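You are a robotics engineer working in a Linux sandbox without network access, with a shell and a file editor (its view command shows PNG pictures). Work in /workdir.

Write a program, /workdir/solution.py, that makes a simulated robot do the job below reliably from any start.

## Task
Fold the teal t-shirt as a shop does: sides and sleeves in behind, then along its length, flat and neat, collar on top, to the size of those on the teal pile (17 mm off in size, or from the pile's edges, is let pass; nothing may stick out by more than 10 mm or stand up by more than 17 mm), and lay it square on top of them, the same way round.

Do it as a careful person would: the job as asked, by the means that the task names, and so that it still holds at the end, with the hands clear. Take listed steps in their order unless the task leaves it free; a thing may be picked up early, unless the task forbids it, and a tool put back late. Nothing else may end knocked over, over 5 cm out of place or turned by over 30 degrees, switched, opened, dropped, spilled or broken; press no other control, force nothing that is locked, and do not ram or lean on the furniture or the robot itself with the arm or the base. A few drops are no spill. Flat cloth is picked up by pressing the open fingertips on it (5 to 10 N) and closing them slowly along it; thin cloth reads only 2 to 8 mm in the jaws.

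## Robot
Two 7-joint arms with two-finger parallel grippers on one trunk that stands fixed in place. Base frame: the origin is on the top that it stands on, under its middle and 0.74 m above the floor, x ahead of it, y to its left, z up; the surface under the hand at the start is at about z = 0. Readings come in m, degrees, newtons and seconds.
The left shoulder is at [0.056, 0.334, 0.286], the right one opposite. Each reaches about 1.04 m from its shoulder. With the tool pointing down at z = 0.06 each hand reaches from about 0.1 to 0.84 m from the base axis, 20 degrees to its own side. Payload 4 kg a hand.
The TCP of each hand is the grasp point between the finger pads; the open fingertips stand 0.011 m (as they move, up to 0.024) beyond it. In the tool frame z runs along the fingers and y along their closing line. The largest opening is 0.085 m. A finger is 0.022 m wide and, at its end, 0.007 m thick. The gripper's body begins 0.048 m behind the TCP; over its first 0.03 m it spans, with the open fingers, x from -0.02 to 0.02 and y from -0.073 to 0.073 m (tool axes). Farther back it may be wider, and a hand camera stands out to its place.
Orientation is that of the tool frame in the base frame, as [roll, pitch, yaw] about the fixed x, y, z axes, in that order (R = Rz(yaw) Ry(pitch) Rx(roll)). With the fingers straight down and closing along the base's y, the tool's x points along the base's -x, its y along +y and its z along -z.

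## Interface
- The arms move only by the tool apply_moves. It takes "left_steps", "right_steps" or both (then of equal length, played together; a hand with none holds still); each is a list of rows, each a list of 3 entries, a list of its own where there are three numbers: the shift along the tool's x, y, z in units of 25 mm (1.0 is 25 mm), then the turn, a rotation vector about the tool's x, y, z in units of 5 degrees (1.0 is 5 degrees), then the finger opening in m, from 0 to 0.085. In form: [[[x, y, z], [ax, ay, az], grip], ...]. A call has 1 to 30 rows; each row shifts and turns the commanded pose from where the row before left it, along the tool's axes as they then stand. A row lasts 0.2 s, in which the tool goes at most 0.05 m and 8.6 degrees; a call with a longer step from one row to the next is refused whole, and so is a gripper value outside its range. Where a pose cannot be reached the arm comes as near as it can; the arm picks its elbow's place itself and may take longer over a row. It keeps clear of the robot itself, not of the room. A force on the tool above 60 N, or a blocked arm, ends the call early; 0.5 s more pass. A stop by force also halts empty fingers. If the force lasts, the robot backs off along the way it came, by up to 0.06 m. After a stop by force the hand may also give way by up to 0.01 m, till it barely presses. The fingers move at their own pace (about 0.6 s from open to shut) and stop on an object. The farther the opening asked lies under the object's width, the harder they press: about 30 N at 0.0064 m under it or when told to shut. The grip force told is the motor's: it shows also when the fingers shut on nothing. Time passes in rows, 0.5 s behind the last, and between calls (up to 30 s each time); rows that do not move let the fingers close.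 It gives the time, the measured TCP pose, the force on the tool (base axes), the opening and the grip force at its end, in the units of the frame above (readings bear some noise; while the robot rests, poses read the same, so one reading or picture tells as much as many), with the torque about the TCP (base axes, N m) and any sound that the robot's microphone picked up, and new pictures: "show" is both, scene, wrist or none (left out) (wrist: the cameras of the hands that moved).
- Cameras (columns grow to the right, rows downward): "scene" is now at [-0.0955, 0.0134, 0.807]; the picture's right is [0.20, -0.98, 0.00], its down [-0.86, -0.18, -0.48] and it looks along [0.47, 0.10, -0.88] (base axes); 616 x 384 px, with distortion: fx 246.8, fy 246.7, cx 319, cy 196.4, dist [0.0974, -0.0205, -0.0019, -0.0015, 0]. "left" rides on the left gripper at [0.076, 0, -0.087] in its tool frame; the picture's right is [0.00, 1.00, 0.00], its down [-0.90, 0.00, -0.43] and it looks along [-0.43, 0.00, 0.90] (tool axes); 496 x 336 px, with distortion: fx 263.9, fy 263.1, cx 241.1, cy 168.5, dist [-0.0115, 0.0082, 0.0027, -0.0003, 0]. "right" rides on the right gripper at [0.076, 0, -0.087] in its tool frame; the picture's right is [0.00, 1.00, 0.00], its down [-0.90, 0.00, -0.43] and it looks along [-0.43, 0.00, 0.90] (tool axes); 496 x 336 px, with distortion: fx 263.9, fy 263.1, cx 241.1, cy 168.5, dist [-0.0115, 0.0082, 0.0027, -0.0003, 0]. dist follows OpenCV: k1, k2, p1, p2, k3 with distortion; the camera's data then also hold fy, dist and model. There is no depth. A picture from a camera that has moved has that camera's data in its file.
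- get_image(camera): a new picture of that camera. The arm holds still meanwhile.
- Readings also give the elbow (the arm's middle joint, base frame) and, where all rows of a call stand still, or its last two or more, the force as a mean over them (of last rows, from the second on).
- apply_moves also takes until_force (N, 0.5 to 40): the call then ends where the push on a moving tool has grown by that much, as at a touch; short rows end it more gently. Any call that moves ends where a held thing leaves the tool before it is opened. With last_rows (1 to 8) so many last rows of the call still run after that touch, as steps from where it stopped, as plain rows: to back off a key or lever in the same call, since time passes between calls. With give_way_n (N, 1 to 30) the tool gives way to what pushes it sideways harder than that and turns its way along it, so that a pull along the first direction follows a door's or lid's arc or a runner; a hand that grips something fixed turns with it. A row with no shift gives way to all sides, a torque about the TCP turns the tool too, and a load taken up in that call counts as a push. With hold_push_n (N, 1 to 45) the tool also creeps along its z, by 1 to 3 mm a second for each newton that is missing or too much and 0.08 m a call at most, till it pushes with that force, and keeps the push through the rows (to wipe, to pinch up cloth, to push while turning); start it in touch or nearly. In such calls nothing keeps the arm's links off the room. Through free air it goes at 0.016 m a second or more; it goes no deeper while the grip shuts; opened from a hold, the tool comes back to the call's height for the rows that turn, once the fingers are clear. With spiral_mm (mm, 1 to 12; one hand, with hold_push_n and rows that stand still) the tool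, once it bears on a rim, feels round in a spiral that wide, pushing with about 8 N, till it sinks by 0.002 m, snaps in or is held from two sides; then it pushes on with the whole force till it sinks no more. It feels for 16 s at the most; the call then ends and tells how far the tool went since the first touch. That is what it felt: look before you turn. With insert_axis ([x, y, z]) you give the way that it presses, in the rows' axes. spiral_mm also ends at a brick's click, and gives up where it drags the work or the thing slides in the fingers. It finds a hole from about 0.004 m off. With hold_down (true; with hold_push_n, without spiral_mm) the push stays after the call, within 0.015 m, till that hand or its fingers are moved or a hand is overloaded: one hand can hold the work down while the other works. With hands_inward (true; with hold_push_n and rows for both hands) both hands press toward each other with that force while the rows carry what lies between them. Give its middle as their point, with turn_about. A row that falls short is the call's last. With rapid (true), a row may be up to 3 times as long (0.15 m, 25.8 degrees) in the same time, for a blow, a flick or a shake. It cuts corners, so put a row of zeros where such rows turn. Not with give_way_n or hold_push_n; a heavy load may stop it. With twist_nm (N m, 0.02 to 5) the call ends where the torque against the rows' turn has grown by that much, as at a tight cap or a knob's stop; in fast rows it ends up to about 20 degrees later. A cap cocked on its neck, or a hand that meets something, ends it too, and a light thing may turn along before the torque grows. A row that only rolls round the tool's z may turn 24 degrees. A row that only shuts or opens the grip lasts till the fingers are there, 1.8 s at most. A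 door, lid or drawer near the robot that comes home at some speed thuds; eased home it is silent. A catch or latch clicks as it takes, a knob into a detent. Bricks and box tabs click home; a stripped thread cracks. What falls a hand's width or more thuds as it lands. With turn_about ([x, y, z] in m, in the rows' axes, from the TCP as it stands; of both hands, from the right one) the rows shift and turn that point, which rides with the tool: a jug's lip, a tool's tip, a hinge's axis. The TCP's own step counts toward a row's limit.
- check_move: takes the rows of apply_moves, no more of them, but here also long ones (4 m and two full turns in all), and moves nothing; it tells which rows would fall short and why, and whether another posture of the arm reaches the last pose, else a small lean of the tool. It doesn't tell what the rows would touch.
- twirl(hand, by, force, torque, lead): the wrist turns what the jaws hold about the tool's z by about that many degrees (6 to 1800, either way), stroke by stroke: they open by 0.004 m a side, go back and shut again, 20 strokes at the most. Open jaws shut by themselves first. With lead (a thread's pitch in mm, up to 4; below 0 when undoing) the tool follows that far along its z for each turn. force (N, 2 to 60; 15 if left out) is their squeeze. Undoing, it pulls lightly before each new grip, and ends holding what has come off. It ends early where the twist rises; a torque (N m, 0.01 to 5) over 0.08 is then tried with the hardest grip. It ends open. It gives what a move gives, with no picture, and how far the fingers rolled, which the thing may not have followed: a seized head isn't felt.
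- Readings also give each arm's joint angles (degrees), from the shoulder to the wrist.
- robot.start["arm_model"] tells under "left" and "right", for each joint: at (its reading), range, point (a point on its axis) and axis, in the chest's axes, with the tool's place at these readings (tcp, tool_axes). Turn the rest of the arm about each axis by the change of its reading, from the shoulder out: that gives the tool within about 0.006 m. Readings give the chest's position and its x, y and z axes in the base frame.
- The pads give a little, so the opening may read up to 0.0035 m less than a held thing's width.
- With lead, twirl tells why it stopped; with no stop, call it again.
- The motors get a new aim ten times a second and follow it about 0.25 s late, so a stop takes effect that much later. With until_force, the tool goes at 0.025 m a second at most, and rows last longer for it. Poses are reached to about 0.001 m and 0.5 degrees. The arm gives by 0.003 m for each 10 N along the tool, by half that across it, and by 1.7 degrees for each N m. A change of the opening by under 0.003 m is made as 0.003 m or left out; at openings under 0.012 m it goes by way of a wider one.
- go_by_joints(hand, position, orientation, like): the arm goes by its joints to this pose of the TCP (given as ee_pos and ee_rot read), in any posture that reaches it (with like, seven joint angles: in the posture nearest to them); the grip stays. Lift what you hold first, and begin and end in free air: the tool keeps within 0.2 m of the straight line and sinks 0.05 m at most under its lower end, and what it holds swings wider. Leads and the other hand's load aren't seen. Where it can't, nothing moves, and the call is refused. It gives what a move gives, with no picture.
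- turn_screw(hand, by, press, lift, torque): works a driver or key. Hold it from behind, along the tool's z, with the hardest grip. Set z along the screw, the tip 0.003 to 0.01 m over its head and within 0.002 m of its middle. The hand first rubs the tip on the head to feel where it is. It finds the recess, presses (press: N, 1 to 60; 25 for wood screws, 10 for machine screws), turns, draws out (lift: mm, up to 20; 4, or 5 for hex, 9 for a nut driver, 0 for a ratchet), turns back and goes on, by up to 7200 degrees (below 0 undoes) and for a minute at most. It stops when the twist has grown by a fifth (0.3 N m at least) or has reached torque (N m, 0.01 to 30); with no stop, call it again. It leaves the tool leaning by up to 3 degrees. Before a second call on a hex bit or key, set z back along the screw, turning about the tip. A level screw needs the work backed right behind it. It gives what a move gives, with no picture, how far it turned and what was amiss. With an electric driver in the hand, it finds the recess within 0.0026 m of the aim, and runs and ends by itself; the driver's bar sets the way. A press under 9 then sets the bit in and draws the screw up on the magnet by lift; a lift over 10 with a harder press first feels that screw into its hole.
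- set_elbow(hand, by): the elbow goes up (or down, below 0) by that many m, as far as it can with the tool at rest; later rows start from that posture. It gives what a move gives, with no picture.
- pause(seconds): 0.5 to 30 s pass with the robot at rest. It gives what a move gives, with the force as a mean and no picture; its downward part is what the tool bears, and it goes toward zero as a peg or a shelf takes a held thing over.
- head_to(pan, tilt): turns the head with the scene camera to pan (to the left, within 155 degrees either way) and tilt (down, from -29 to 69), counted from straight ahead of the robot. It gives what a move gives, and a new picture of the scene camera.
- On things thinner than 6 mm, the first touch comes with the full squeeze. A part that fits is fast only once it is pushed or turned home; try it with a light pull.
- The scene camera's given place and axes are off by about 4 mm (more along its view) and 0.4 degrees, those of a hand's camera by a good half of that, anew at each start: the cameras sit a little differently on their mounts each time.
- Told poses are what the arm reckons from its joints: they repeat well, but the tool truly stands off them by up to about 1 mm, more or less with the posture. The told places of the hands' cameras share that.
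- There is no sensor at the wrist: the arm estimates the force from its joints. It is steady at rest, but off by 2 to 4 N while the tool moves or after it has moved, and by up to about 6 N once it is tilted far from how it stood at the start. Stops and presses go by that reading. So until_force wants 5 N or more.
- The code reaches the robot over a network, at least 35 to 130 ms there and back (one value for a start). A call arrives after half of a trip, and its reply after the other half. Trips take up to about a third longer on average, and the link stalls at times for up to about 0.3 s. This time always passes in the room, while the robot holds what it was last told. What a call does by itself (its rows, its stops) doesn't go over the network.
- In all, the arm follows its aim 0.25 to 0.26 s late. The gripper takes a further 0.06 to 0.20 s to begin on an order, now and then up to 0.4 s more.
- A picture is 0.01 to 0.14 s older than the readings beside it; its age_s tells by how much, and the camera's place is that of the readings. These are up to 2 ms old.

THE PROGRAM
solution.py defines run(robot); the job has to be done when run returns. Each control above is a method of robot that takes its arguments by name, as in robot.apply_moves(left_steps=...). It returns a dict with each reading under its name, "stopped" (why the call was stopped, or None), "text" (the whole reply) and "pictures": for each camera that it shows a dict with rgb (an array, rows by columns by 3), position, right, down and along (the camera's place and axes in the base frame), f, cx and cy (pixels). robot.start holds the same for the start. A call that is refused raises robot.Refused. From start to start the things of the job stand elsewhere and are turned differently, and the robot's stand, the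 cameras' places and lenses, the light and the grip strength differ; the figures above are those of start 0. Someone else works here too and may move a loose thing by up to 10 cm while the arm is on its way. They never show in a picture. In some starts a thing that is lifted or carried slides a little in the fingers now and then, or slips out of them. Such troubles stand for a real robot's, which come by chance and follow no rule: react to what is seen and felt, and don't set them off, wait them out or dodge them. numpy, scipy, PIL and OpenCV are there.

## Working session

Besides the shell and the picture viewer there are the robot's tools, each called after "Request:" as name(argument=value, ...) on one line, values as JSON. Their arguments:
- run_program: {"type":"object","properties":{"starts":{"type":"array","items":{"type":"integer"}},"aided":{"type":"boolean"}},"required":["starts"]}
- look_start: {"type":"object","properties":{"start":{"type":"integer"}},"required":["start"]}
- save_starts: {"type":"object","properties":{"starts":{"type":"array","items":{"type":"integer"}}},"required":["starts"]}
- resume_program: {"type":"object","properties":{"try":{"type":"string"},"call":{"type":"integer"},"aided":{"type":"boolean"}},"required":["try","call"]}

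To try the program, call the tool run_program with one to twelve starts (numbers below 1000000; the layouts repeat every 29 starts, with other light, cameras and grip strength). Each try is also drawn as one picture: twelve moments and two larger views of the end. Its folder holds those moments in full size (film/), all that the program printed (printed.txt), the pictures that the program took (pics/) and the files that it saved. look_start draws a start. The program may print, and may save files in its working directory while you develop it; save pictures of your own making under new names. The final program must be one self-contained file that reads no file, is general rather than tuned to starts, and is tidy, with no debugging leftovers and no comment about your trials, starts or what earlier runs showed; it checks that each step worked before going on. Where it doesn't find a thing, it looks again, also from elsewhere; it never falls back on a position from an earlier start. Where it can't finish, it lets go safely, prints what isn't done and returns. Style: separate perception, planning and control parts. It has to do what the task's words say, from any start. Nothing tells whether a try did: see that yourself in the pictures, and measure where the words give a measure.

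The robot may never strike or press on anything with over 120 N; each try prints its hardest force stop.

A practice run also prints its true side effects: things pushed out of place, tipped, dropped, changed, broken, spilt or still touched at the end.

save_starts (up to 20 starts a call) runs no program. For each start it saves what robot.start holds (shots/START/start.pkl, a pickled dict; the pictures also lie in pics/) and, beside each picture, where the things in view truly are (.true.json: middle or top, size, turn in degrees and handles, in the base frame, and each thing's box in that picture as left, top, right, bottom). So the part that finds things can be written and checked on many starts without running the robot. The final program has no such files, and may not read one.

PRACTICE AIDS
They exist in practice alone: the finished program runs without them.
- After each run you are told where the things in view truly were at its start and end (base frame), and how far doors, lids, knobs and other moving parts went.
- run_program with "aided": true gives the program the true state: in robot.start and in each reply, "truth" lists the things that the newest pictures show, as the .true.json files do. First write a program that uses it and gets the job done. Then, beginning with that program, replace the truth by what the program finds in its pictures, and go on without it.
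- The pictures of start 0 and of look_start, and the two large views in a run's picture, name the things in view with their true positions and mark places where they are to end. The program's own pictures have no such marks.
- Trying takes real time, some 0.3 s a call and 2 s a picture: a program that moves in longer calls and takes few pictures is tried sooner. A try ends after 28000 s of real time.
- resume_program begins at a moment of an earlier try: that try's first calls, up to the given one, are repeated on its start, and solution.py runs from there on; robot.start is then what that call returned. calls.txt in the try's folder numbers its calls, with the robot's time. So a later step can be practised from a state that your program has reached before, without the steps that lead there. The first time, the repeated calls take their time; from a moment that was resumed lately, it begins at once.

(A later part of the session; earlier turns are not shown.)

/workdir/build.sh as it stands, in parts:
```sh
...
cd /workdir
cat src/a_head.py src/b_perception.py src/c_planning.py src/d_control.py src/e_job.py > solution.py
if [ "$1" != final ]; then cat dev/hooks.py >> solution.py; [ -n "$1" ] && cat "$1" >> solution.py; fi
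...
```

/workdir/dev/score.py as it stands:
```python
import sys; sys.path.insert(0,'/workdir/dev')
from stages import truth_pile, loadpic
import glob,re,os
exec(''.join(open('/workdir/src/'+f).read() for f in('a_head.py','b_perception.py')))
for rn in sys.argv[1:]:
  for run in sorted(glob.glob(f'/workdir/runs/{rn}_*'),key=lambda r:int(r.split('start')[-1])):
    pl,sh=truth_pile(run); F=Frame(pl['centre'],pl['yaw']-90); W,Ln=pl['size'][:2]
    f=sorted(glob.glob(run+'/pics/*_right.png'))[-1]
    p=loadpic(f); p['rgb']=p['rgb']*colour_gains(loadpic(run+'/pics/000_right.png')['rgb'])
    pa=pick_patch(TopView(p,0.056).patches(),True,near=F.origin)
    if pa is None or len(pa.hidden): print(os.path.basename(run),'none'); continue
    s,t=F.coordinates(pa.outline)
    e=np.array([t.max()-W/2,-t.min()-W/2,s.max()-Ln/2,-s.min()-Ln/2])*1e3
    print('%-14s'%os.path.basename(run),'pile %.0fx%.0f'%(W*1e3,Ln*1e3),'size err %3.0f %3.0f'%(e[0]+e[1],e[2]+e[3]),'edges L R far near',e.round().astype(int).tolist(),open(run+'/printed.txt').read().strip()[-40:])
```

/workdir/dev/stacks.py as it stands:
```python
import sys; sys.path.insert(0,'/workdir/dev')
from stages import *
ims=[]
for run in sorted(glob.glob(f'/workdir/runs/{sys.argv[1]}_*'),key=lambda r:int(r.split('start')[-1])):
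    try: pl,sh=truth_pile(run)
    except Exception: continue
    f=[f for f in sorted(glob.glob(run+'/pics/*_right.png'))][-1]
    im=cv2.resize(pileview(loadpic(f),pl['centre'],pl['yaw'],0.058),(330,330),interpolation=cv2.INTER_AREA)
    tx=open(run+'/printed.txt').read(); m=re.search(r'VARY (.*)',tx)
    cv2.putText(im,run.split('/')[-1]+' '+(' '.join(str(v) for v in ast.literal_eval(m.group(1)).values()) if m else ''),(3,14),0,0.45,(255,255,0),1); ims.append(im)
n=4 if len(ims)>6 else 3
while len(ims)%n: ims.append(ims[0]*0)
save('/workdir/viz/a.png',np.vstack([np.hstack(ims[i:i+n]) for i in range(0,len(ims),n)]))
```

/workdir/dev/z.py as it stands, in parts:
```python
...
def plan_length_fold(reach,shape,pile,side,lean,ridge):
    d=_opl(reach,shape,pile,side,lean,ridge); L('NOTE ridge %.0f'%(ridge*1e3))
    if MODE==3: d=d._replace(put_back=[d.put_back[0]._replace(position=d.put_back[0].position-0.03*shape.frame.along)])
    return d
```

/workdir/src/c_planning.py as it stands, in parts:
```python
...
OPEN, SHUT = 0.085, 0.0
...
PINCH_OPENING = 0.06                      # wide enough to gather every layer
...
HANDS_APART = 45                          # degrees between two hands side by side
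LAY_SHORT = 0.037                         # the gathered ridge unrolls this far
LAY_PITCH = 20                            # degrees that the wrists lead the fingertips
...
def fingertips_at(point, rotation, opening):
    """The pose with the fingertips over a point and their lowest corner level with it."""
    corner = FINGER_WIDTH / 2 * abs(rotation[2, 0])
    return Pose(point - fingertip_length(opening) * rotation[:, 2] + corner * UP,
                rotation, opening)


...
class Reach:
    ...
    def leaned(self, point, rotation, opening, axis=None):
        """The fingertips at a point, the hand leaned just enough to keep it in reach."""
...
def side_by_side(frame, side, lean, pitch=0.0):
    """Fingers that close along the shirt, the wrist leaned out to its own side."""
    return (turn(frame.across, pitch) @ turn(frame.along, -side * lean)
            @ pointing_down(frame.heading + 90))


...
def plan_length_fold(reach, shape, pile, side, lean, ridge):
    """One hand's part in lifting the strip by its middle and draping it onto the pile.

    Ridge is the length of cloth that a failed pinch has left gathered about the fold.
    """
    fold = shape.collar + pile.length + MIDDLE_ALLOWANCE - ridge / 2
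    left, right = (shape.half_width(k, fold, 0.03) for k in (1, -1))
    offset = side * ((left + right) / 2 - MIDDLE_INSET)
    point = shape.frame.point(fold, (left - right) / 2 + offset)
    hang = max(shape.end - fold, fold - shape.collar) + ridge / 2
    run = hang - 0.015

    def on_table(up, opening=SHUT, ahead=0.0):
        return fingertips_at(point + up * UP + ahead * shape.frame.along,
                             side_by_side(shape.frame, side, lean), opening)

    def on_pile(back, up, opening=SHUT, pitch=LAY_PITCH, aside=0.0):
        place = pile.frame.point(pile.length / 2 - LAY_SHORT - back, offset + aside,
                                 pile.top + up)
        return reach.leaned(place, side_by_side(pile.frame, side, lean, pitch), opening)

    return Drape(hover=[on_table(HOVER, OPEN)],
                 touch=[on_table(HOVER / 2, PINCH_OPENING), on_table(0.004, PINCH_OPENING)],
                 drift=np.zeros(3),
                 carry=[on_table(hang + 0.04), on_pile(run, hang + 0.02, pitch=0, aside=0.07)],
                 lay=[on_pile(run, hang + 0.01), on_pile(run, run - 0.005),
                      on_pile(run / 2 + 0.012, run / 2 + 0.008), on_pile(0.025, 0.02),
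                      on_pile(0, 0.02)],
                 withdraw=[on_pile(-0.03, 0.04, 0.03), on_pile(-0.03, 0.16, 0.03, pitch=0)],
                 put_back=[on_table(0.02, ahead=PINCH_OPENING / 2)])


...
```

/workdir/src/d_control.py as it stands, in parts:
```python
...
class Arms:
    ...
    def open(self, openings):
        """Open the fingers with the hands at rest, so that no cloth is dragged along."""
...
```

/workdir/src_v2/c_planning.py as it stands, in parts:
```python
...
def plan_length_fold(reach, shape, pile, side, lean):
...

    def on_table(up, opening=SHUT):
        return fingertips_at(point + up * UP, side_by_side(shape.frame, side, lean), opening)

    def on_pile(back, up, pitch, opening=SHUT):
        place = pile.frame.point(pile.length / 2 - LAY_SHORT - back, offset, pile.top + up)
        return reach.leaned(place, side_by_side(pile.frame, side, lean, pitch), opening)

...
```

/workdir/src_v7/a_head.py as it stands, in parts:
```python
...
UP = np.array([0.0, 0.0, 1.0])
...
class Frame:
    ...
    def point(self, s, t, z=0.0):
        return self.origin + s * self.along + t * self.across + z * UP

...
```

Request:
run_program(starts=[7,13,17,27,0,12,19,3,8,20,1,9], aided=true)

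```text
start 7: the program ran to its end; ended at 280 s after 133 calls; force stops 0; side effects: none; picture: runs/058_start7/film.png
truly, at the start (base frame, m): teal t-shirt middle [0.342, 0.092, 0.002], its own corners (two of the hem, then the upper outer ends) [[0.589, -0.05, 0.002], [0.555, 0.282, 0.002], [0.202, 0.331, 0.003], [0.254, -0.17, 0.003]], the middle of its top edge [0.14, 0.071, 0.002], 100% lying open; dye lot cards box middle [0.515, 0.485, 0.03], turned -90.0 degrees; purple shade leaf middle [0.336, 0.595, 0.016], turned -91.0 degrees; orange shade leaf middle [0.262, 0.595, 0.016], turned -89.0 degrees; folded teal t-shirt middle [0.296, -0.301, 0.031], turned 95.0 degrees; leaf rest middle [0.225, 0.595, 0.007], turned -90.0 degrees; folded teal t-shirt middle [0.284, -0.309, 0.01], turned 93.0 degrees; blue shade leaf middle [0.188, 0.595, 0.016], turned -93.0 degrees
truly, at the end (base frame, m): teal t-shirt middle [0.298, -0.301, 0.053], its own corners (two of the hem, then the upper outer ends) [[0.218, -0.342, 0.046], [0.212, -0.28, 0.046], [0.251, -0.338, 0.055], [0.228, -0.28, 0.06]], the middle of its top edge [0.184, -0.304, 0.043], 29% lying open; dye lot cards box middle [0.515, 0.485, 0.03], turned -90.0 degrees; folded teal t-shirt middle [0.296, -0.301, 0.031], turned 95.0 degrees; folded teal t-shirt middle [0.284, -0.309, 0.01], turned 93.0 degrees; purple shade leaf middle [0.336, 0.595, 0.016], turned -91.0 degrees; orange shade leaf middle [0.262, 0.595, 0.016], turned -89.0 degrees; leaf rest middle [0.225, 0.595, 0.007], turned -90.0 degrees; blue shade leaf middle [0.188, 0.595, 0.016], turned -93.0 degrees
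VARY {'MODE': 0, 'CUT': 10}
The shirt lies folded on the pile.

start 13: the program ran to its end; ended at 248 s after 112 calls; force stops 0; side effects: none; picture: runs/058_start13/film.png
truly, at the start (base frame, m): teal t-shirt middle [0.357, 0.009, 0.002], its own corners (two of the hem, then the upper outer ends) [[0.591, -0.154, 0.002], [0.586, 0.179, 0.002], [0.238, 0.259, 0.003], [0.246, -0.245, 0.003]], the middle of its top edge [0.154, 0.006, 0.002], 100% lying open; folded teal t-shirt middle [0.355, -0.377, 0.031], turned 105.0 degrees; folded teal t-shirt middle [0.345, -0.389, 0.01], turned 102.0 degrees; dye lot cards box middle [0.565, 0.385, 0.03], turned -90.0 degrees; purple shade leaf middle [0.386, 0.495, 0.016], turned -91.0 degrees; orange shade leaf middle [0.312, 0.495, 0.016], turned -89.0 degrees
truly, at the end (base frame, m): teal t-shirt middle [0.357, -0.373, 0.053], its own corners (two of the hem, then the upper outer ends) [[0.282, -0.407, 0.064], [0.267, -0.373, 0.049], [0.319, -0.387, 0.062], [0.311, -0.33, 0.055]], the middle of its top edge [0.252, -0.417, 0.049], 27% lying open; dye lot cards box middle [0.565, 0.385, 0.03], turned -90.0 degrees; purple shade leaf middle [0.386, 0.495, 0.016], turned -91.0 degrees; folded teal t-shirt middle [0.355, -0.377, 0.031], turned 105.0 degrees; orange shade leaf middle [0.312, 0.495, 0.016], turned -89.0 degrees; folded teal t-shirt middle [0.345, -0.389, 0.01], turned 102.0 degrees; leaf rest middle [0.275, 0.495, 0.007], turned -90.0 degrees; blue shade leaf middle [0.238, 0.495, 0.016], turned -93.0 degrees; yellow shade leaf middle [0.164, 0.495, 0.016], turned -88.0 degrees
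VARY {'MODE': 0, 'CUT': 8}
The shirt lies folded on the pile.

start 17: the program ran to its end; ended at 272 s after 120 calls; force stops 0; side effects: none; picture: runs/058_start17/film.png
truly, at the start (base frame, m): teal t-shirt middle [0.37, -0.014, 0.002], its own corners (two of the hem, then the upper outer ends) [[0.591, -0.194, 0.002], [0.611, 0.138, 0.002], [0.271, 0.245, 0.003], [0.24, -0.258, 0.003]], the middle of its top edge [0.167, -0.001, 0.002], 100% lying open; folded teal t-shirt middle [0.493, -0.367, 0.031], turned 86.0 degrees; folded teal t-shirt middle [0.483, -0.366, 0.01], turned 84.0 degrees; dye lot cards box middle [0.565, 0.385, 0.03], turned -90.0 degrees
truly, at the end (base frame, m): teal t-shirt middle [0.497, -0.371, 0.053], its own corners (two of the hem, then the upper outer ends) [[0.41, -0.391, 0.055], [0.416, -0.336, 0.05], [0.447, -0.366, 0.059], [0.44, -0.33, 0.057]], the middle of its top edge [0.38, -0.38, 0.043], 28% lying open; dye lot cards box middle [0.565, 0.385, 0.03], turned -90.0 degrees; purple shade leaf middle [0.386, 0.495, 0.016], turned -91.0 degrees; folded teal t-shirt middle [0.493, -0.367, 0.031], turned 86.0 degrees; orange shade leaf middle [0.312, 0.495, 0.016], turned -89.0 degrees; folded teal t-shirt middle [0.483, -0.366, 0.01], turned 84.0 degrees; leaf rest middle [0.275, 0.495, 0.007], turned -90.0 degrees; blue shade leaf middle [0.238, 0.495, 0.016], turned -93.0 degrees; yellow shade leaf middle [0.164, 0.495, 0.016], turned -88.0 degrees
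VARY {'MODE': 0, 'CUT': 10}
The shirt lies folded on the pile.

start 27: the program ran to its end; ended at 248 s after 112 calls; force stops 0; side effects: none; picture: runs/058_start27/film.png
truly, at the start (base frame, m): teal t-shirt middle [0.276, 0.031, 0.002], its own corners (two of the hem, then the upper outer ends) [[0.509, -0.134, 0.002], [0.506, 0.199, 0.002], [0.159, 0.282, 0.003], [0.163, -0.222, 0.003]], the middle of its top edge [0.073, 0.03, 0.002], 100% lying open; dye lot cards box middle [0.465, 0.435, 0.03], turned -90.0 degrees; purple shade leaf middle [0.286, 0.545, 0.016], turned -91.0 degrees; orange shade leaf middle [0.212, 0.545, 0.016], turned -89.0 degrees; folded teal t-shirt middle [0.285, -0.354, 0.031], turned 93.0 degrees; leaf rest middle [0.175, 0.545, 0.007], turned -90.0 degrees; folded teal t-shirt middle [0.274, -0.359, 0.01], turned 91.0 degrees; blue shade leaf middle [0.138, 0.545, 0.016], turned -93.0 degrees
truly, at the end (base frame, m): teal t-shirt middle [0.284, -0.353, 0.053], its own corners (two of the hem, then the upper outer ends) [[0.211, -0.383, 0.054], [0.206, -0.327, 0.047], [0.215, -0.398, 0.051], [0.224, -0.293, 0.06]], the middle of its top edge [0.166, -0.36, 0.036], 28% lying open; dye lot cards box middle [0.465, 0.435, 0.03], turned -90.0 degrees; folded teal t-shirt middle [0.285, -0.354, 0.031], turned 93.0 degrees; folded teal t-shirt middle [0.274, -0.359, 0.01], turned 91.0 degrees; purple shade leaf middle [0.286, 0.545, 0.016], turned -91.0 degrees; orange shade leaf middle [0.212, 0.545, 0.016], turned -89.0 degrees; leaf rest middle [0.175, 0.545, 0.007], turned -90.0 degrees
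VARY {'MODE': 0, 'CUT': 6}
The shirt lies folded on the pile.

start 0: the program ran to its end; ended at 280 s after 123 calls; force stops 0; side effects: none; picture: runs/058_start0/film.png
truly, at the start (base frame, m): teal t-shirt middle [0.376, 0.048, 0.002], its own corners (two of the hem, then the upper outer ends) [[0.608, -0.117, 0.002], [0.607, 0.216, 0.002], [0.26, 0.299, 0.003], [0.262, -0.205, 0.003]], the middle of its top edge [0.173, 0.047, 0.002], 100% lying open; dye lot cards box middle [0.615, 0.435, 0.03], turned -90.0 degrees; purple shade leaf middle [0.436, 0.545, 0.016], turned -91.0 degrees; orange shade leaf middle [0.362, 0.545, 0.016], turned -89.0 degrees; folded teal t-shirt middle [0.528, -0.328, 0.031], turned 85.0 degrees; leaf rest middle [0.325, 0.545, 0.007], turned -90.0 degrees; blue shade leaf middle [0.288, 0.545, 0.016], turned -93.0 degrees; folded teal t-shirt middle [0.518, -0.327, 0.01], turned 83.0 degrees; yellow shade leaf middle [0.214, 0.545, 0.016], turned -88.0 degrees
truly, at the end (base frame, m): teal t-shirt middle [0.538, -0.33, 0.053], its own corners (two of the hem, then the upper outer ends) [[0.442, -0.349, 0.044], [0.467, -0.304, 0.05], [0.469, -0.38, 0.054], [0.497, -0.261, 0.056]], the middle of its top edge [0.419, -0.331, 0.043], 27% lying open; folded teal t-shirt middle [0.529, -0.328, 0.031], turned 85.0 degrees; dye lot cards box middle [0.615, 0.435, 0.03], turned -90.0 degrees; purple shade leaf middle [0.436, 0.545, 0.016], turned -91.0 degrees; folded teal t-shirt middle [0.518, -0.327, 0.01], turned 83.0 degrees; orange shade leaf middle [0.362, 0.545, 0.016], turned -89.0 degrees; leaf rest middle [0.325, 0.545, 0.007], turned -90.0 degrees; blue shade leaf middle [0.288, 0.545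, 0.016], turned -93.0 degrees; yellow shade leaf middle [0.214, 0.545, 0.016], turned -88.0 degrees
VARY {'MODE': 1, 'CUT': 6}
LET GO
The shirt lies folded on the pile.

start 12: the program ran to its end; ended at 263 s after 123 calls; force stops 0; side effects: none; picture: runs/058_start12/film.png
truly, at the start (base frame, m): teal t-shirt middle [0.39, 0.003, 0.002], its own corners (two of the hem, then the upper outer ends) [[0.629, -0.153, 0.002], [0.613, 0.18, 0.002], [0.263, 0.249, 0.003], [0.287, -0.255, 0.003]], the middle of its top edge [0.187, -0.007, 0.002], 100% lying open; folded teal t-shirt middle [0.409, -0.375, 0.031], turned 100.0 degrees; folded teal t-shirt middle [0.398, -0.387, 0.01], turned 98.0 degrees; dye lot cards box middle [0.615, 0.385, 0.03], turned -90.0 degrees; purple shade leaf middle [0.436, 0.495, 0.016], turned -91.0 degrees; orange shade leaf middle [0.362, 0.495, 0.016], turned -89.0 degrees; leaf rest middle [0.325, 0.495, 0.007], turned -90.0 degrees; blue shade leaf middle [0.288, 0.495, 0.016], turned -93.0 degrees; yellow shade leaf middle [0.214, 0.495, 0.016], turned -88.0 degrees
truly, at the end (base frame, m): teal t-shirt middle [0.419, -0.369, 0.053], its own corners (two of the hem, then the upper outer ends) [[0.344, -0.396, 0.047], [0.341, -0.361, 0.048], [0.364, -0.332, 0.058], [0.37, -0.329, 0.06]], the middle of its top edge [0.306, -0.408, 0.043], 28% lying open; purple shade leaf middle [0.436, 0.495, 0.016], turned -91.0 degrees; orange shade leaf middle [0.362, 0.495, 0.016], turned -89.0 degrees; dye lot cards box middle [0.615, 0.385, 0.03], turned -90.0 degrees; folded teal t-shirt middle [0.41, -0.375, 0.031], turned 100.0 degrees; leaf rest middle [0.325, 0.495, 0.007], turned -90.0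 degrees; blue shade leaf middle [0.288, 0.495, 0.016], turned -93.0 degrees; folded teal t-shirt middle [0.398, -0.387, 0.01], turned 98.0 degrees; yellow shade leaf middle [0.214, 0.495, 0.016], turned -88.0 degrees
VARY {'MODE': 1, 'CUT': 6}
LET GO
The shirt lies folded on the pile.

start 19: the program ran to its end; ended at 261 s after 123 calls; force stops 0; side effects: none; picture: runs/058_start19/film.png
truly, at the start (base frame, m): teal t-shirt middle [0.332, 0.0, 0.002], its own corners (two of the hem, then the upper outer ends) [[0.57, -0.158, 0.002], [0.557, 0.175, 0.002], [0.208, 0.247, 0.003], [0.227, -0.257, 0.003]], the middle of its top edge [0.129, -0.008, 0.002], 100% lying open; folded teal t-shirt middle [0.363, -0.4, 0.031], turned 92.0 degrees; folded teal t-shirt middle [0.352, -0.405, 0.01], turned 90.0 degrees; dye lot cards box middle [0.565, 0.385, 0.03], turned -90.0 degrees
truly, at the end (base frame, m): teal t-shirt middle [0.373, -0.399, 0.054], its own corners (two of the hem, then the upper outer ends) [[0.306, -0.42, 0.043], [0.296, -0.373, 0.049], [0.322, -0.448, 0.053], [0.316, -0.353, 0.062]], the middle of its top edge [0.258, -0.398, 0.043], 28% lying open; dye lot cards box middle [0.565, 0.385, 0.03], turned -90.0 degrees; purple shade leaf middle [0.386, 0.495, 0.016], turned -91.0 degrees; folded teal t-shirt middle [0.363, -0.4, 0.031], turned 92.0 degrees; orange shade leaf middle [0.312, 0.495, 0.016], turned -89.0 degrees; folded teal t-shirt middle [0.352, -0.405, 0.01], turned 90.0 degrees; leaf rest middle [0.275, 0.495, 0.007], turned -90.0 degrees; blue shade leaf middle [0.238, 0.495, 0.016], turned -93.0 degrees; yellow shade leaf middle [0.164, 0.495, 0.016], turned -88.0 degrees
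VARY {'MODE': 1, 'CUT': 6}
LET GO
The shirt lies folded on the pile.

start 3: the program ran to its end; ended at 285 s after 128 calls; force stops 0; side effects: none; picture: runs/058_start3/film.png
truly, at the start (base frame, m): teal t-shirt middle [0.398, -0.01, 0.002], its own corners (two of the hem, then the upper outer ends) [[0.619, -0.19, 0.002], [0.639, 0.143, 0.002], [0.298, 0.249, 0.003], [0.268, -0.255, 0.003]], the middle of its top edge [0.195, 0.002, 0.002], 100% lying open; folded teal t-shirt middle [0.511, -0.411, 0.031], turned 90.0 degrees; dye lot cards box middle [0.565, 0.385, 0.03], turned -90.0 degrees; folded teal t-shirt middle [0.501, -0.413, 0.01], turned 87.0 degrees; purple shade leaf middle [0.386, 0.495, 0.016], turned -91.0 degrees; orange shade leaf middle [0.312, 0.495, 0.016], turned -89.0 degrees; leaf rest middle [0.275, 0.495, 0.007], turned -90.0 degrees; blue shade leaf middle [0.238, 0.495, 0.016], turned -93.0 degrees
truly, at the end (base frame, m): teal t-shirt middle [0.536, -0.408, 0.053], its own corners (two of the hem, then the upper outer ends) [[0.446, -0.425, 0.057], [0.441, -0.381, 0.05], [0.512, -0.402, 0.06], [0.488, -0.34, 0.055]], the middle of its top edge [0.429, -0.422, 0.043], 27% lying open; folded teal t-shirt middle [0.512, -0.41, 0.031], turned 90.0 degrees; dye lot cards box middle [0.565, 0.385, 0.03], turned -90.0 degrees; folded teal t-shirt middle [0.501, -0.413, 0.01], turned 87.0 degrees; purple shade leaf middle [0.386, 0.495, 0.016], turned -91.0 degrees; orange shade leaf middle [0.312, 0.495, 0.016], turned -89.0 degrees; leaf rest middle [0.275, 0.495, 0.007], turned -90.0 degrees; blue shade leaf middle [0.238, 0.495, 0.016], turned -93.0 degrees
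VARY {'MODE': 2, 'CUT': 10}
LET GO
LET GO
Not done (an edge lies 18 mm off the pile's): square it with the pile

start 8: the program ran to its end; ended at 289 s after 128 calls; force stops 0; side effects: none; picture: runs/058_start8/film.png
truly, at the start (base frame, m): teal t-shirt middle [0.422, 0.1, 0.002], its own corners (two of the hem, then the upper outer ends) [[0.65, -0.071, 0.002], [0.657, 0.262, 0.002], [0.313, 0.355, 0.003], [0.302, -0.15, 0.003]], the middle of its top edge [0.219, 0.104, 0.002], 100% lying open; dye lot cards box middle [0.565, 0.485, 0.03], turned -90.0 degrees; folded teal t-shirt middle [0.501, -0.24, 0.031], turned 101.0 degrees; folded teal t-shirt middle [0.49, -0.252, 0.01], turned 98.0 degrees; purple shade leaf middle [0.386, 0.595, 0.016], turned -91.0 degrees; orange shade leaf middle [0.312, 0.595, 0.016], turned -89.0 degrees; leaf rest middle [0.275, 0.595, 0.007], turned -90.0 degrees; blue shade leaf middle [0.238, 0.595, 0.016], turned -93.0 degrees
truly, at the end (base frame, m): teal t-shirt middle [0.528, -0.234, 0.052], its own corners (two of the hem, then the upper outer ends) [[0.436, -0.279, 0.046], [0.425, -0.236, 0.05], [0.499, -0.298, 0.051], [0.478, -0.183, 0.055]], the middle of its top edge [0.419, -0.258, 0.044], 27% lying open; folded teal t-shirt middle [0.501, -0.239, 0.031], turned 101.0 degrees; folded teal t-shirt middle [0.49, -0.252, 0.01], turned 98.0 degrees; dye lot cards box middle [0.565, 0.485, 0.03], turned -90.0 degrees; purple shade leaf middle [0.386, 0.595, 0.016], turned -91.0 degrees; orange shade leaf middle [0.312, 0.595, 0.016], turned -89.0 degrees; leaf rest middle [0.275, 0.595, 0.007], turned -90.0 degrees; blue shade leaf middle [0.238, 0.595, 0.016], turned -93.0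 degrees; yellow shade leaf middle [0.164, 0.595, 0.016], turned -88.0 degrees
VARY {'MODE': 2, 'CUT': 6}
LET GO
LET GO
Not done (an edge lies 19 mm off the pile's): square it with the pile

start 20: the program ran to its end; ended at 294 s after 128 calls; force stops 0; side effects: none; picture: runs/058_start20/film.png
truly, at the start (base frame, m): teal t-shirt middle [0.469, 0.003, 0.002], its own corners (two of the hem, then the upper outer ends) [[0.699, -0.165, 0.002], [0.702, 0.168, 0.002], [0.356, 0.256, 0.003], [0.352, -0.249, 0.003]], the middle of its top edge [0.266, 0.004, 0.002], 100% lying open; folded teal t-shirt middle [0.496, -0.412, 0.031], turned 85.0 degrees; folded teal t-shirt middle [0.486, -0.41, 0.01], turned 82.0 degrees; dye lot cards box middle [0.615, 0.385, 0.03], turned -90.0 degrees; purple shade leaf middle [0.436, 0.495, 0.016], turned -91.0 degrees; orange shade leaf middle [0.362, 0.495, 0.016], turned -89.0 degrees; leaf rest middle [0.325, 0.495, 0.007], turned -90.0 degrees; blue shade leaf middle [0.288, 0.495, 0.016], turned -93.0 degrees; yellow shade leaf middle [0.214, 0.495, 0.016], turned -88.0 degrees
truly, at the end (base frame, m): teal t-shirt middle [0.523, -0.421, 0.053], its own corners (two of the hem, then the upper outer ends) [[0.433, -0.412, 0.046], [0.432, -0.388, 0.048], [0.484, -0.478, 0.054], [0.477, -0.36, 0.056]], the middle of its top edge [0.418, -0.436, 0.043], 27% lying open; folded teal t-shirt middle [0.497, -0.412, 0.031], turned 85.0 degrees; folded teal t-shirt middle [0.486, -0.41, 0.01], turned 82.0 degrees; purple shade leaf middle [0.436, 0.495, 0.016], turned -91.0 degrees; orange shade leaf middle [0.362, 0.495, 0.016], turned -89.0 degrees; dye lot cards box middle [0.615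, 0.385, 0.03], turned -90.0 degrees; leaf rest middle [0.325, 0.495, 0.007], turned -90.0 degrees; blue shade leaf middle [0.288, 0.495, 0.016], turned -93.0 degrees; yellow shade leaf middle [0.214, 0.495, 0.016], turned -88.0 degrees
VARY {'MODE': 2, 'CUT': 10}
LET GO
LET GO
Not done (an edge lies 17 mm off the pile's): square it with the pile

start 1: the program ran to its end; ended at 273 s after 128 calls; force stops 0; side effects: none; picture: runs/058_start1/film.png
truly, at the start (base frame, m): teal t-shirt middle [0.399, 0.039, 0.002], its own corners (two of the hem, then the upper outer ends) [[0.636, -0.12, 0.002], [0.625, 0.212, 0.002], [0.276, 0.287, 0.003], [0.292, -0.217, 0.003]], the middle of its top edge [0.196, 0.032, 0.002], 100% lying open; dye lot cards box middle [0.565, 0.435, 0.03], turned -90.0 degrees; folded teal t-shirt middle [0.38, -0.352, 0.031], turned 91.0 degrees; folded teal t-shirt middle [0.37, -0.356, 0.01], turned 88.0 degrees; purple shade leaf middle [0.386, 0.545, 0.016], turned -91.0 degrees; orange shade leaf middle [0.312, 0.545, 0.016], turned -89.0 degrees; leaf rest middle [0.275, 0.545, 0.007], turned -90.0 degrees; blue shade leaf middle [0.238, 0.545, 0.016], turned -93.0 degrees
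truly, at the end (base frame, m): teal t-shirt middle [0.409, -0.35, 0.052], its own corners (two of the hem, then the upper outer ends) [[0.31, -0.378, 0.048], [0.322, -0.315, 0.048], [0.354, -0.401, 0.052], [0.367, -0.284, 0.057]], the middle of its top edge [0.296, -0.365, 0.043], 27% lying open; folded teal t-shirt middle [0.381, -0.352, 0.031], turned 91.0 degrees; folded teal t-shirt middle [0.37, -0.356, 0.01], turned 88.0 degrees; dye lot cards box middle [0.565, 0.435, 0.03], turned -90.0 degrees; purple shade leaf middle [0.386, 0.545, 0.016], turned -91.0 degrees; orange shade leaf middle [0.312, 0.545, 0.016], turned -89.0 degrees; leaf rest middle [0.275, 0.545, 0.007], turned -90.0 degrees; blue shade leaf middle [0.238, 0.545, 0.016], turned -93.0 degrees; yellow shade leaf middle [0.164, 0.545, 0.016], turned -88.0 degrees
VARY {'MODE': 3, 'CUT': 6}
LET GO
LET GO
Not done (an edge lies 20 mm off the pile's): square it with the pile

start 9: the program ran to its end; ended at 291 s after 128 calls; force stops 0; side effects: none; picture: runs/058_start9/film.png
truly, at the start (base frame, m): teal t-shirt middle [0.412, -0.117, 0.002], its own corners (two of the hem, then the upper outer ends) [[0.639, -0.289, 0.002], [0.648, 0.043, 0.002], [0.304, 0.138, 0.003], [0.291, -0.366, 0.003]], the middle of its top edge [0.209, -0.112, 0.002], 100% lying open; folded teal t-shirt middle [0.57, -0.489, 0.031], turned 94.0 degrees; dye lot cards box middle [0.615, 0.285, 0.03], turned -90.0 degrees; folded teal t-shirt middle [0.558, -0.496, 0.01], turned 92.0 degrees; purple shade leaf middle [0.436, 0.395, 0.016], turned -91.0 degrees; orange shade leaf middle [0.362, 0.395, 0.016], turned -89.0 degrees; leaf rest middle [0.325, 0.395, 0.007], turned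 -90.0 degrees; blue shade leaf middle [0.288, 0.395, 0.016], turned -93.0 degrees
truly, at the end (base frame, m): teal t-shirt middle [0.599, -0.489, 0.053], its own corners (two of the hem, then the upper outer ends) [[0.509, -0.505, 0.055], [0.512, -0.475, 0.049], [0.549, -0.539, 0.051], [0.55, -0.43, 0.059]], the middle of its top edge [0.484, -0.507, 0.043], 27% lying open; purple shade leaf middle [0.436, 0.395, 0.016], turned -91.0 degrees; orange shade leaf middle [0.362, 0.395, 0.016], turned -89.0 degrees; leaf rest middle [0.325, 0.395, 0.007], turned -90.0 degrees; blue shade leaf middle [0.288, 0.395, 0.016], turned -93.0 degrees; dye lot cards box middle [0.615, 0.285, 0.03], turned -90.0 degrees; folded teal t-shirt middle [0.571, -0.489, 0.031], turned 94.0 degrees; yellow shade leaf middle [0.214, 0.395, 0.016], turned -88.0 degrees; folded teal t-shirt middle [0.558, -0.496, 0.01], turned 92.0 degrees; back cover middle [0.41, 0.63, 0.036], turned -90.0 degrees; leaflet middle [0.609, 0.63, 0.133], turned -90.0 degrees; cover rest middle [0.41, 0.63, 0.007], turned -90.0 degrees; binding jig middle [0.305, 0.63, 0.032], turned -90.0 degrees
VARY {'MODE': 3, 'CUT': 10}
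LET GO
LET GO
Not done (an edge lies 20 mm off the pile's): square it with the pile
```

```bash
cd /workdir && python3 dev/score.py 058; python3 dev/stacks.py 058; for r in runs/058_*; do echo $(basename $r) $(grep -h -E 'VARY|NOTE ridge' $r/log.txt | uniq | tr '\n' ' ') $(grep -h -E 'NOTE pinch' $r/log.txt | tail -1) $(grep -h -E '^  top' $r/log.txt | tail -1); done
```

```text
058_start0     pile 189x229 size err  -9   5 edges L R far near [-6, -4, 13, -8] ET GO
The shirt lies folded on the pile.
058_start1     pile 189x229 size err  -4  -1 edges L R far near [0, -4, 24, -24] off the pile's): square it with the pile
058_start3     pile 189x229 size err  -4  -2 edges L R far near [0, -4, 19, -21] off the pile's): square it with the pile
058_start7     pile 189x229 size err   8  -1 edges L R far near [2, 6, 1, -2] : 10}
The shirt lies folded on the pile.
058_start8     pile 189x229 size err  -1  -3 edges L R far near [-2, 1, 18, -21] off the pile's): square it with the pile
058_start9     pile 189x229 size err  -6   5 edges L R far near [-8, 2, 22, -17] off the pile's): square it with the pile
058_start12    pile 189x229 size err  -3   3 edges L R far near [0, -3, 13, -10] ET GO
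The shirt lies folded on the pile.
058_start13    pile 189x229 size err  -2  -0 edges L R far near [6, -8, 0, 0] ': 8}
The shirt lies folded on the pile.
058_start17    pile 189x229 size err  -2  -0 edges L R far near [-6, 5, 4, -4] : 10}
The shirt lies folded on the pile.
058_start19    pile 189x229 size err   5   4 edges L R far near [1, 4, 9, -4] ET GO
The shirt lies folded on the pile.
058_start20    pile 189x229 size err  -4  -2 edges L R far near [-9, 4, 18, -20] off the pile's): square it with the pile
058_start27    pile 189x229 size err  -2   0 edges L R far near [4, -5, 2, -2] ': 6}
The shirt lies folded on the pile.
058_start0 VARY {'MODE': 1, 'CUT': 6} NOTE ridge 0 NOTE ridge 19 NOTE pinch True [0.0076, 0.0068] top 71 corners [(105, 77), (-105, 89), (-110, -90), (104, -71)]
058_start1 VARY {'MODE': 3, 'CUT': 6} NOTE ridge 0 NOTE ridge 52 NOTE pinch True [0.0076, 0.0084] top 68 corners [(120, -82), (126, 74), (-76, 94), (-88, -78)]
058_start12 VARY {'MODE': 1, 'CUT': 6} NOTE ridge 0 NOTE ridge 22 NOTE pinch True [0.0087, 0.0075] top 72 corners [(104, -81), (106, 78), (-110, 90), (-109, -91)]
058_start13 VARY {'MODE': 0, 'CUT': 8} NOTE ridge 0 NOTE pinch True [0.0082, 0.0082] top 73 corners [(98, -77), (104, 80), (-95, 94), (-110, -84)]
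058_start17 VARY {'MODE': 0, 'CUT': 10} NOTE ridge 0 NOTE pinch True [0.0083, 0.0081] top 69 corners [(105, 78), (-108, 89), (-109, -91), (97, -81)]
058_start19 VARY {'MODE': 1, 'CUT': 6} NOTE ridge 0 NOTE ridge 20 NOTE pinch True [0.0081, 0.0087] top 72 corners [(108, -80), (103, 87), (-98, 106), (-90, -91)]
058_start20 VARY {'MODE': 2, 'CUT': 10} NOTE ridge 0 NOTE ridge 59 NOTE pinch True [0.0088, 0.0088] top 76 corners [(123, -86), (115, 82), (-89, 60), (-72, -101)]
058_start27 VARY {'MODE': 0, 'CUT': 6} NOTE ridge 0 NOTE pinch True [0.0072, 0.008] top 73 corners [(99, -71), (100, 77), (-114, 96), (-110, -87)]
058_start3 VARY {'MODE': 2, 'CUT': 10} NOTE ridge 0 NOTE ridge 56 NOTE pinch True [0.0083, 0.008] top 70 corners [(128, -78), (121, 82), (-77, 92), (-87, -86)]
058_start7 VARY {'MODE': 0, 'CUT': 10} NOTE ridge 0 NOTE pinch True [0.008, 0.0075] top 73 corners [(102, -77), (98, 79), (-99, 106), (-102, -97)]
058_start8 VARY {'MODE': 2, 'CUT': 6} NOTE ridge 0 NOTE ridge 57 NOTE pinch True [0.0088, 0.0084] top 68 corners [(128, -76), (118, 90), (-82, 87), (-69, -88)]
058_start9 VARY {'MODE': 3, 'CUT': 10} NOTE ridge 0 NOTE ridge 55 NOTE pinch True [0.0083, 0.008] top 71 corners [(127, -73), (124, 77), (-82, 87), (-77, -96)]
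```

View /workdir/viz/a.png

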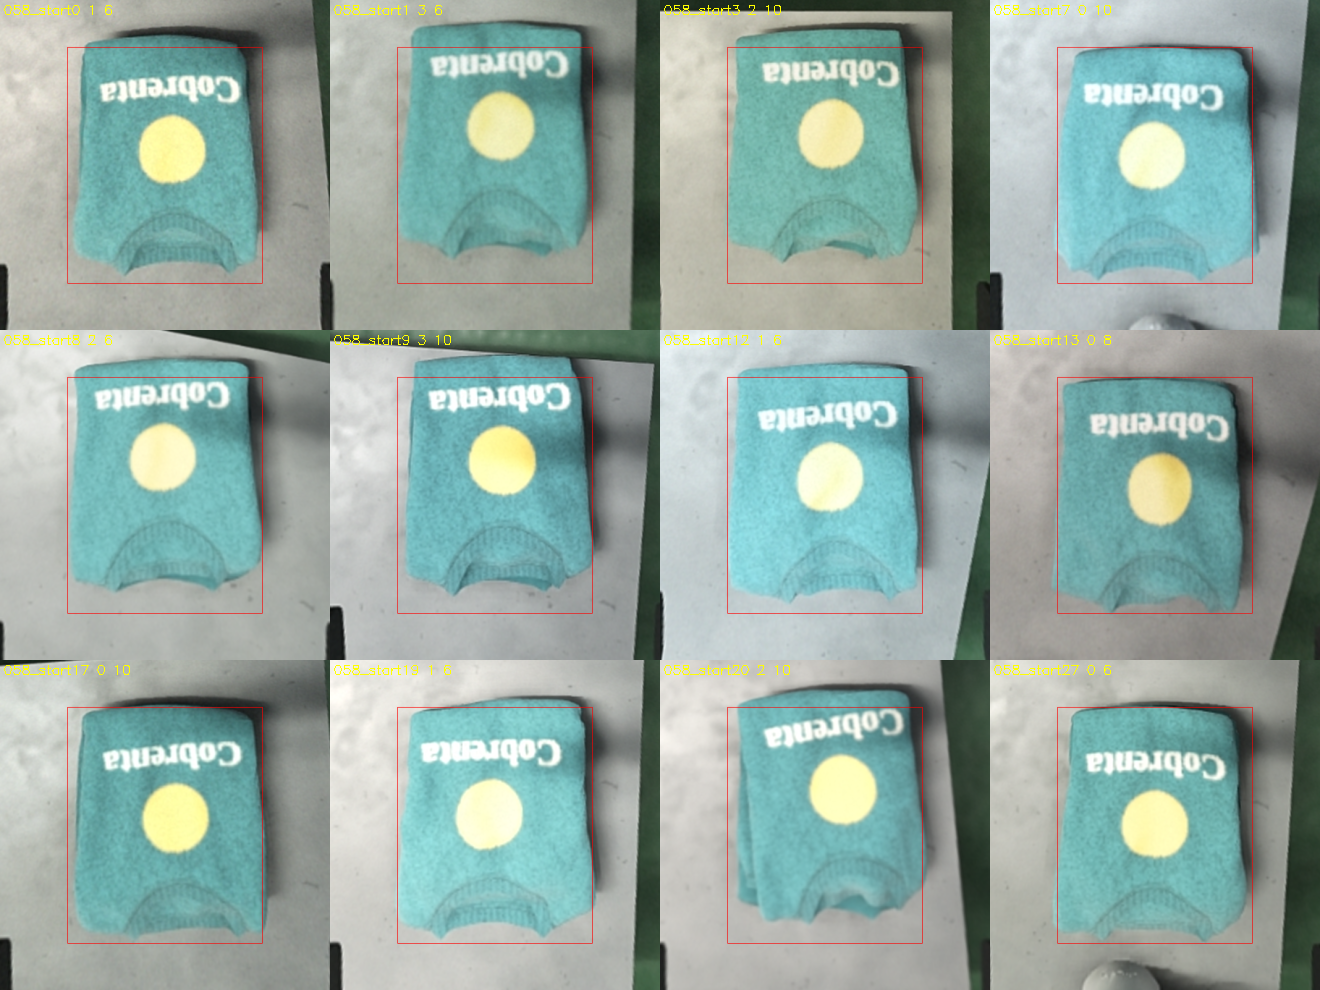

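```bash
cd /workdir && python3 - <<'E'
p='src/c_planning.py'
s=open(p).read()
s=s.replace("fold - shape.collar) + ridge / 2\n    run = hang - 0.015\n","fold - shape.collar)\n    run = hang - 0.015\n    finish = pile.length / 2 - LAY_SHORT - ridge / 2\n")
old=s[s.index("    def on_table(up"):s.index("        return reach.leaned(place, side_by_side(pile.frame")]
new='''    def on_table(up, opening=SHUT):
        return fingertips_at(point + up * UP, side_by_side(shape.frame, side, lean), opening)

    def on_pile(back, up, opening=SHUT, pitch=LAY_PITCH, aside=0.0):
        place = pile.frame.point(finish - back, offset + aside, pile.top + up)
'''
s=s.replace(old,new).replace("on_table(0.02, ahead=PINCH_OPENING / 2)","on_table(0.02)")
s=s.replace("""    Ridge is the length of cloth that a failed pinch has left gathered about the fold.
""","""    Ridge is the length of cloth that a failed pinch has left gathered about the fold;
    it ends up in the jaws, and unrolls on the pile.
""")
s=s.replace("# the gathered ridge unrolls this far","# the cloth in the jaws unrolls this far")
open(p,'w').write(s)
z=open('dev/z.py').read()
z=z.replace("    if MODE==3: d=d._replace(put_back=[d.put_back[0]._replace(position=d.put_back[0].position-0.03*shape.frame.along)])\n","")
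open('dev/z.py','w').write(z)
E
sed -n '/^def plan_length_fold/,/^def plan_patting/p' src/c_planning.py; ./build.sh dev/z.py
```

```text
def plan_length_fold(reach, shape, pile, side, lean, ridge):
    """One hand's part in lifting the strip by its middle and draping it onto the pile.

    Ridge is the length of cloth that a failed pinch has left gathered about the fold;
    it ends up in the jaws, and unrolls on the pile.
    """
    fold = shape.collar + pile.length + MIDDLE_ALLOWANCE - ridge / 2
    left, right = (shape.half_width(k, fold, 0.03) for k in (1, -1))
    offset = side * ((left + right) / 2 - MIDDLE_INSET)
    point = shape.frame.point(fold, (left - right) / 2 + offset)
    hang = max(shape.end - fold, fold - shape.collar)
    run = hang - 0.015
    finish = pile.length / 2 - LAY_SHORT - ridge / 2

    def on_table(up, opening=SHUT):
        return fingertips_at(point + up * UP, side_by_side(shape.frame, side, lean), opening)

    def on_pile(back, up, opening=SHUT, pitch=LAY_PITCH, aside=0.0):
        place = pile.frame.point(finish - back, offset + aside, pile.top + up)
        return reach.leaned(place, side_by_side(pile.frame, side, lean, pitch), opening)

    return Drape(hover=[on_table(HOVER, OPEN)],
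                 touch=[on_table(HOVER / 2, PINCH_OPENING), on_table(0.004, PINCH_OPENING)],
                 drift=np.zeros(3),
                 carry=[on_table(hang + 0.04), on_pile(run, hang + 0.02, pitch=0, aside=0.07)],
                 lay=[on_pile(run, hang + 0.01), on_pile(run, run - 0.005),
                      on_pile(run / 2 + 0.012, run / 2 + 0.008), on_pile(0.025, 0.02),
                      on_pile(0, 0.02)],
                 withdraw=[on_pile(-0.03, 0.04, 0.03), on_pile(-0.03, 0.16, 0.03, pitch=0)],
                 put_back=[on_table(0.02)])


def plan_patting(reach, stack, pile):
1100 solution.py
```

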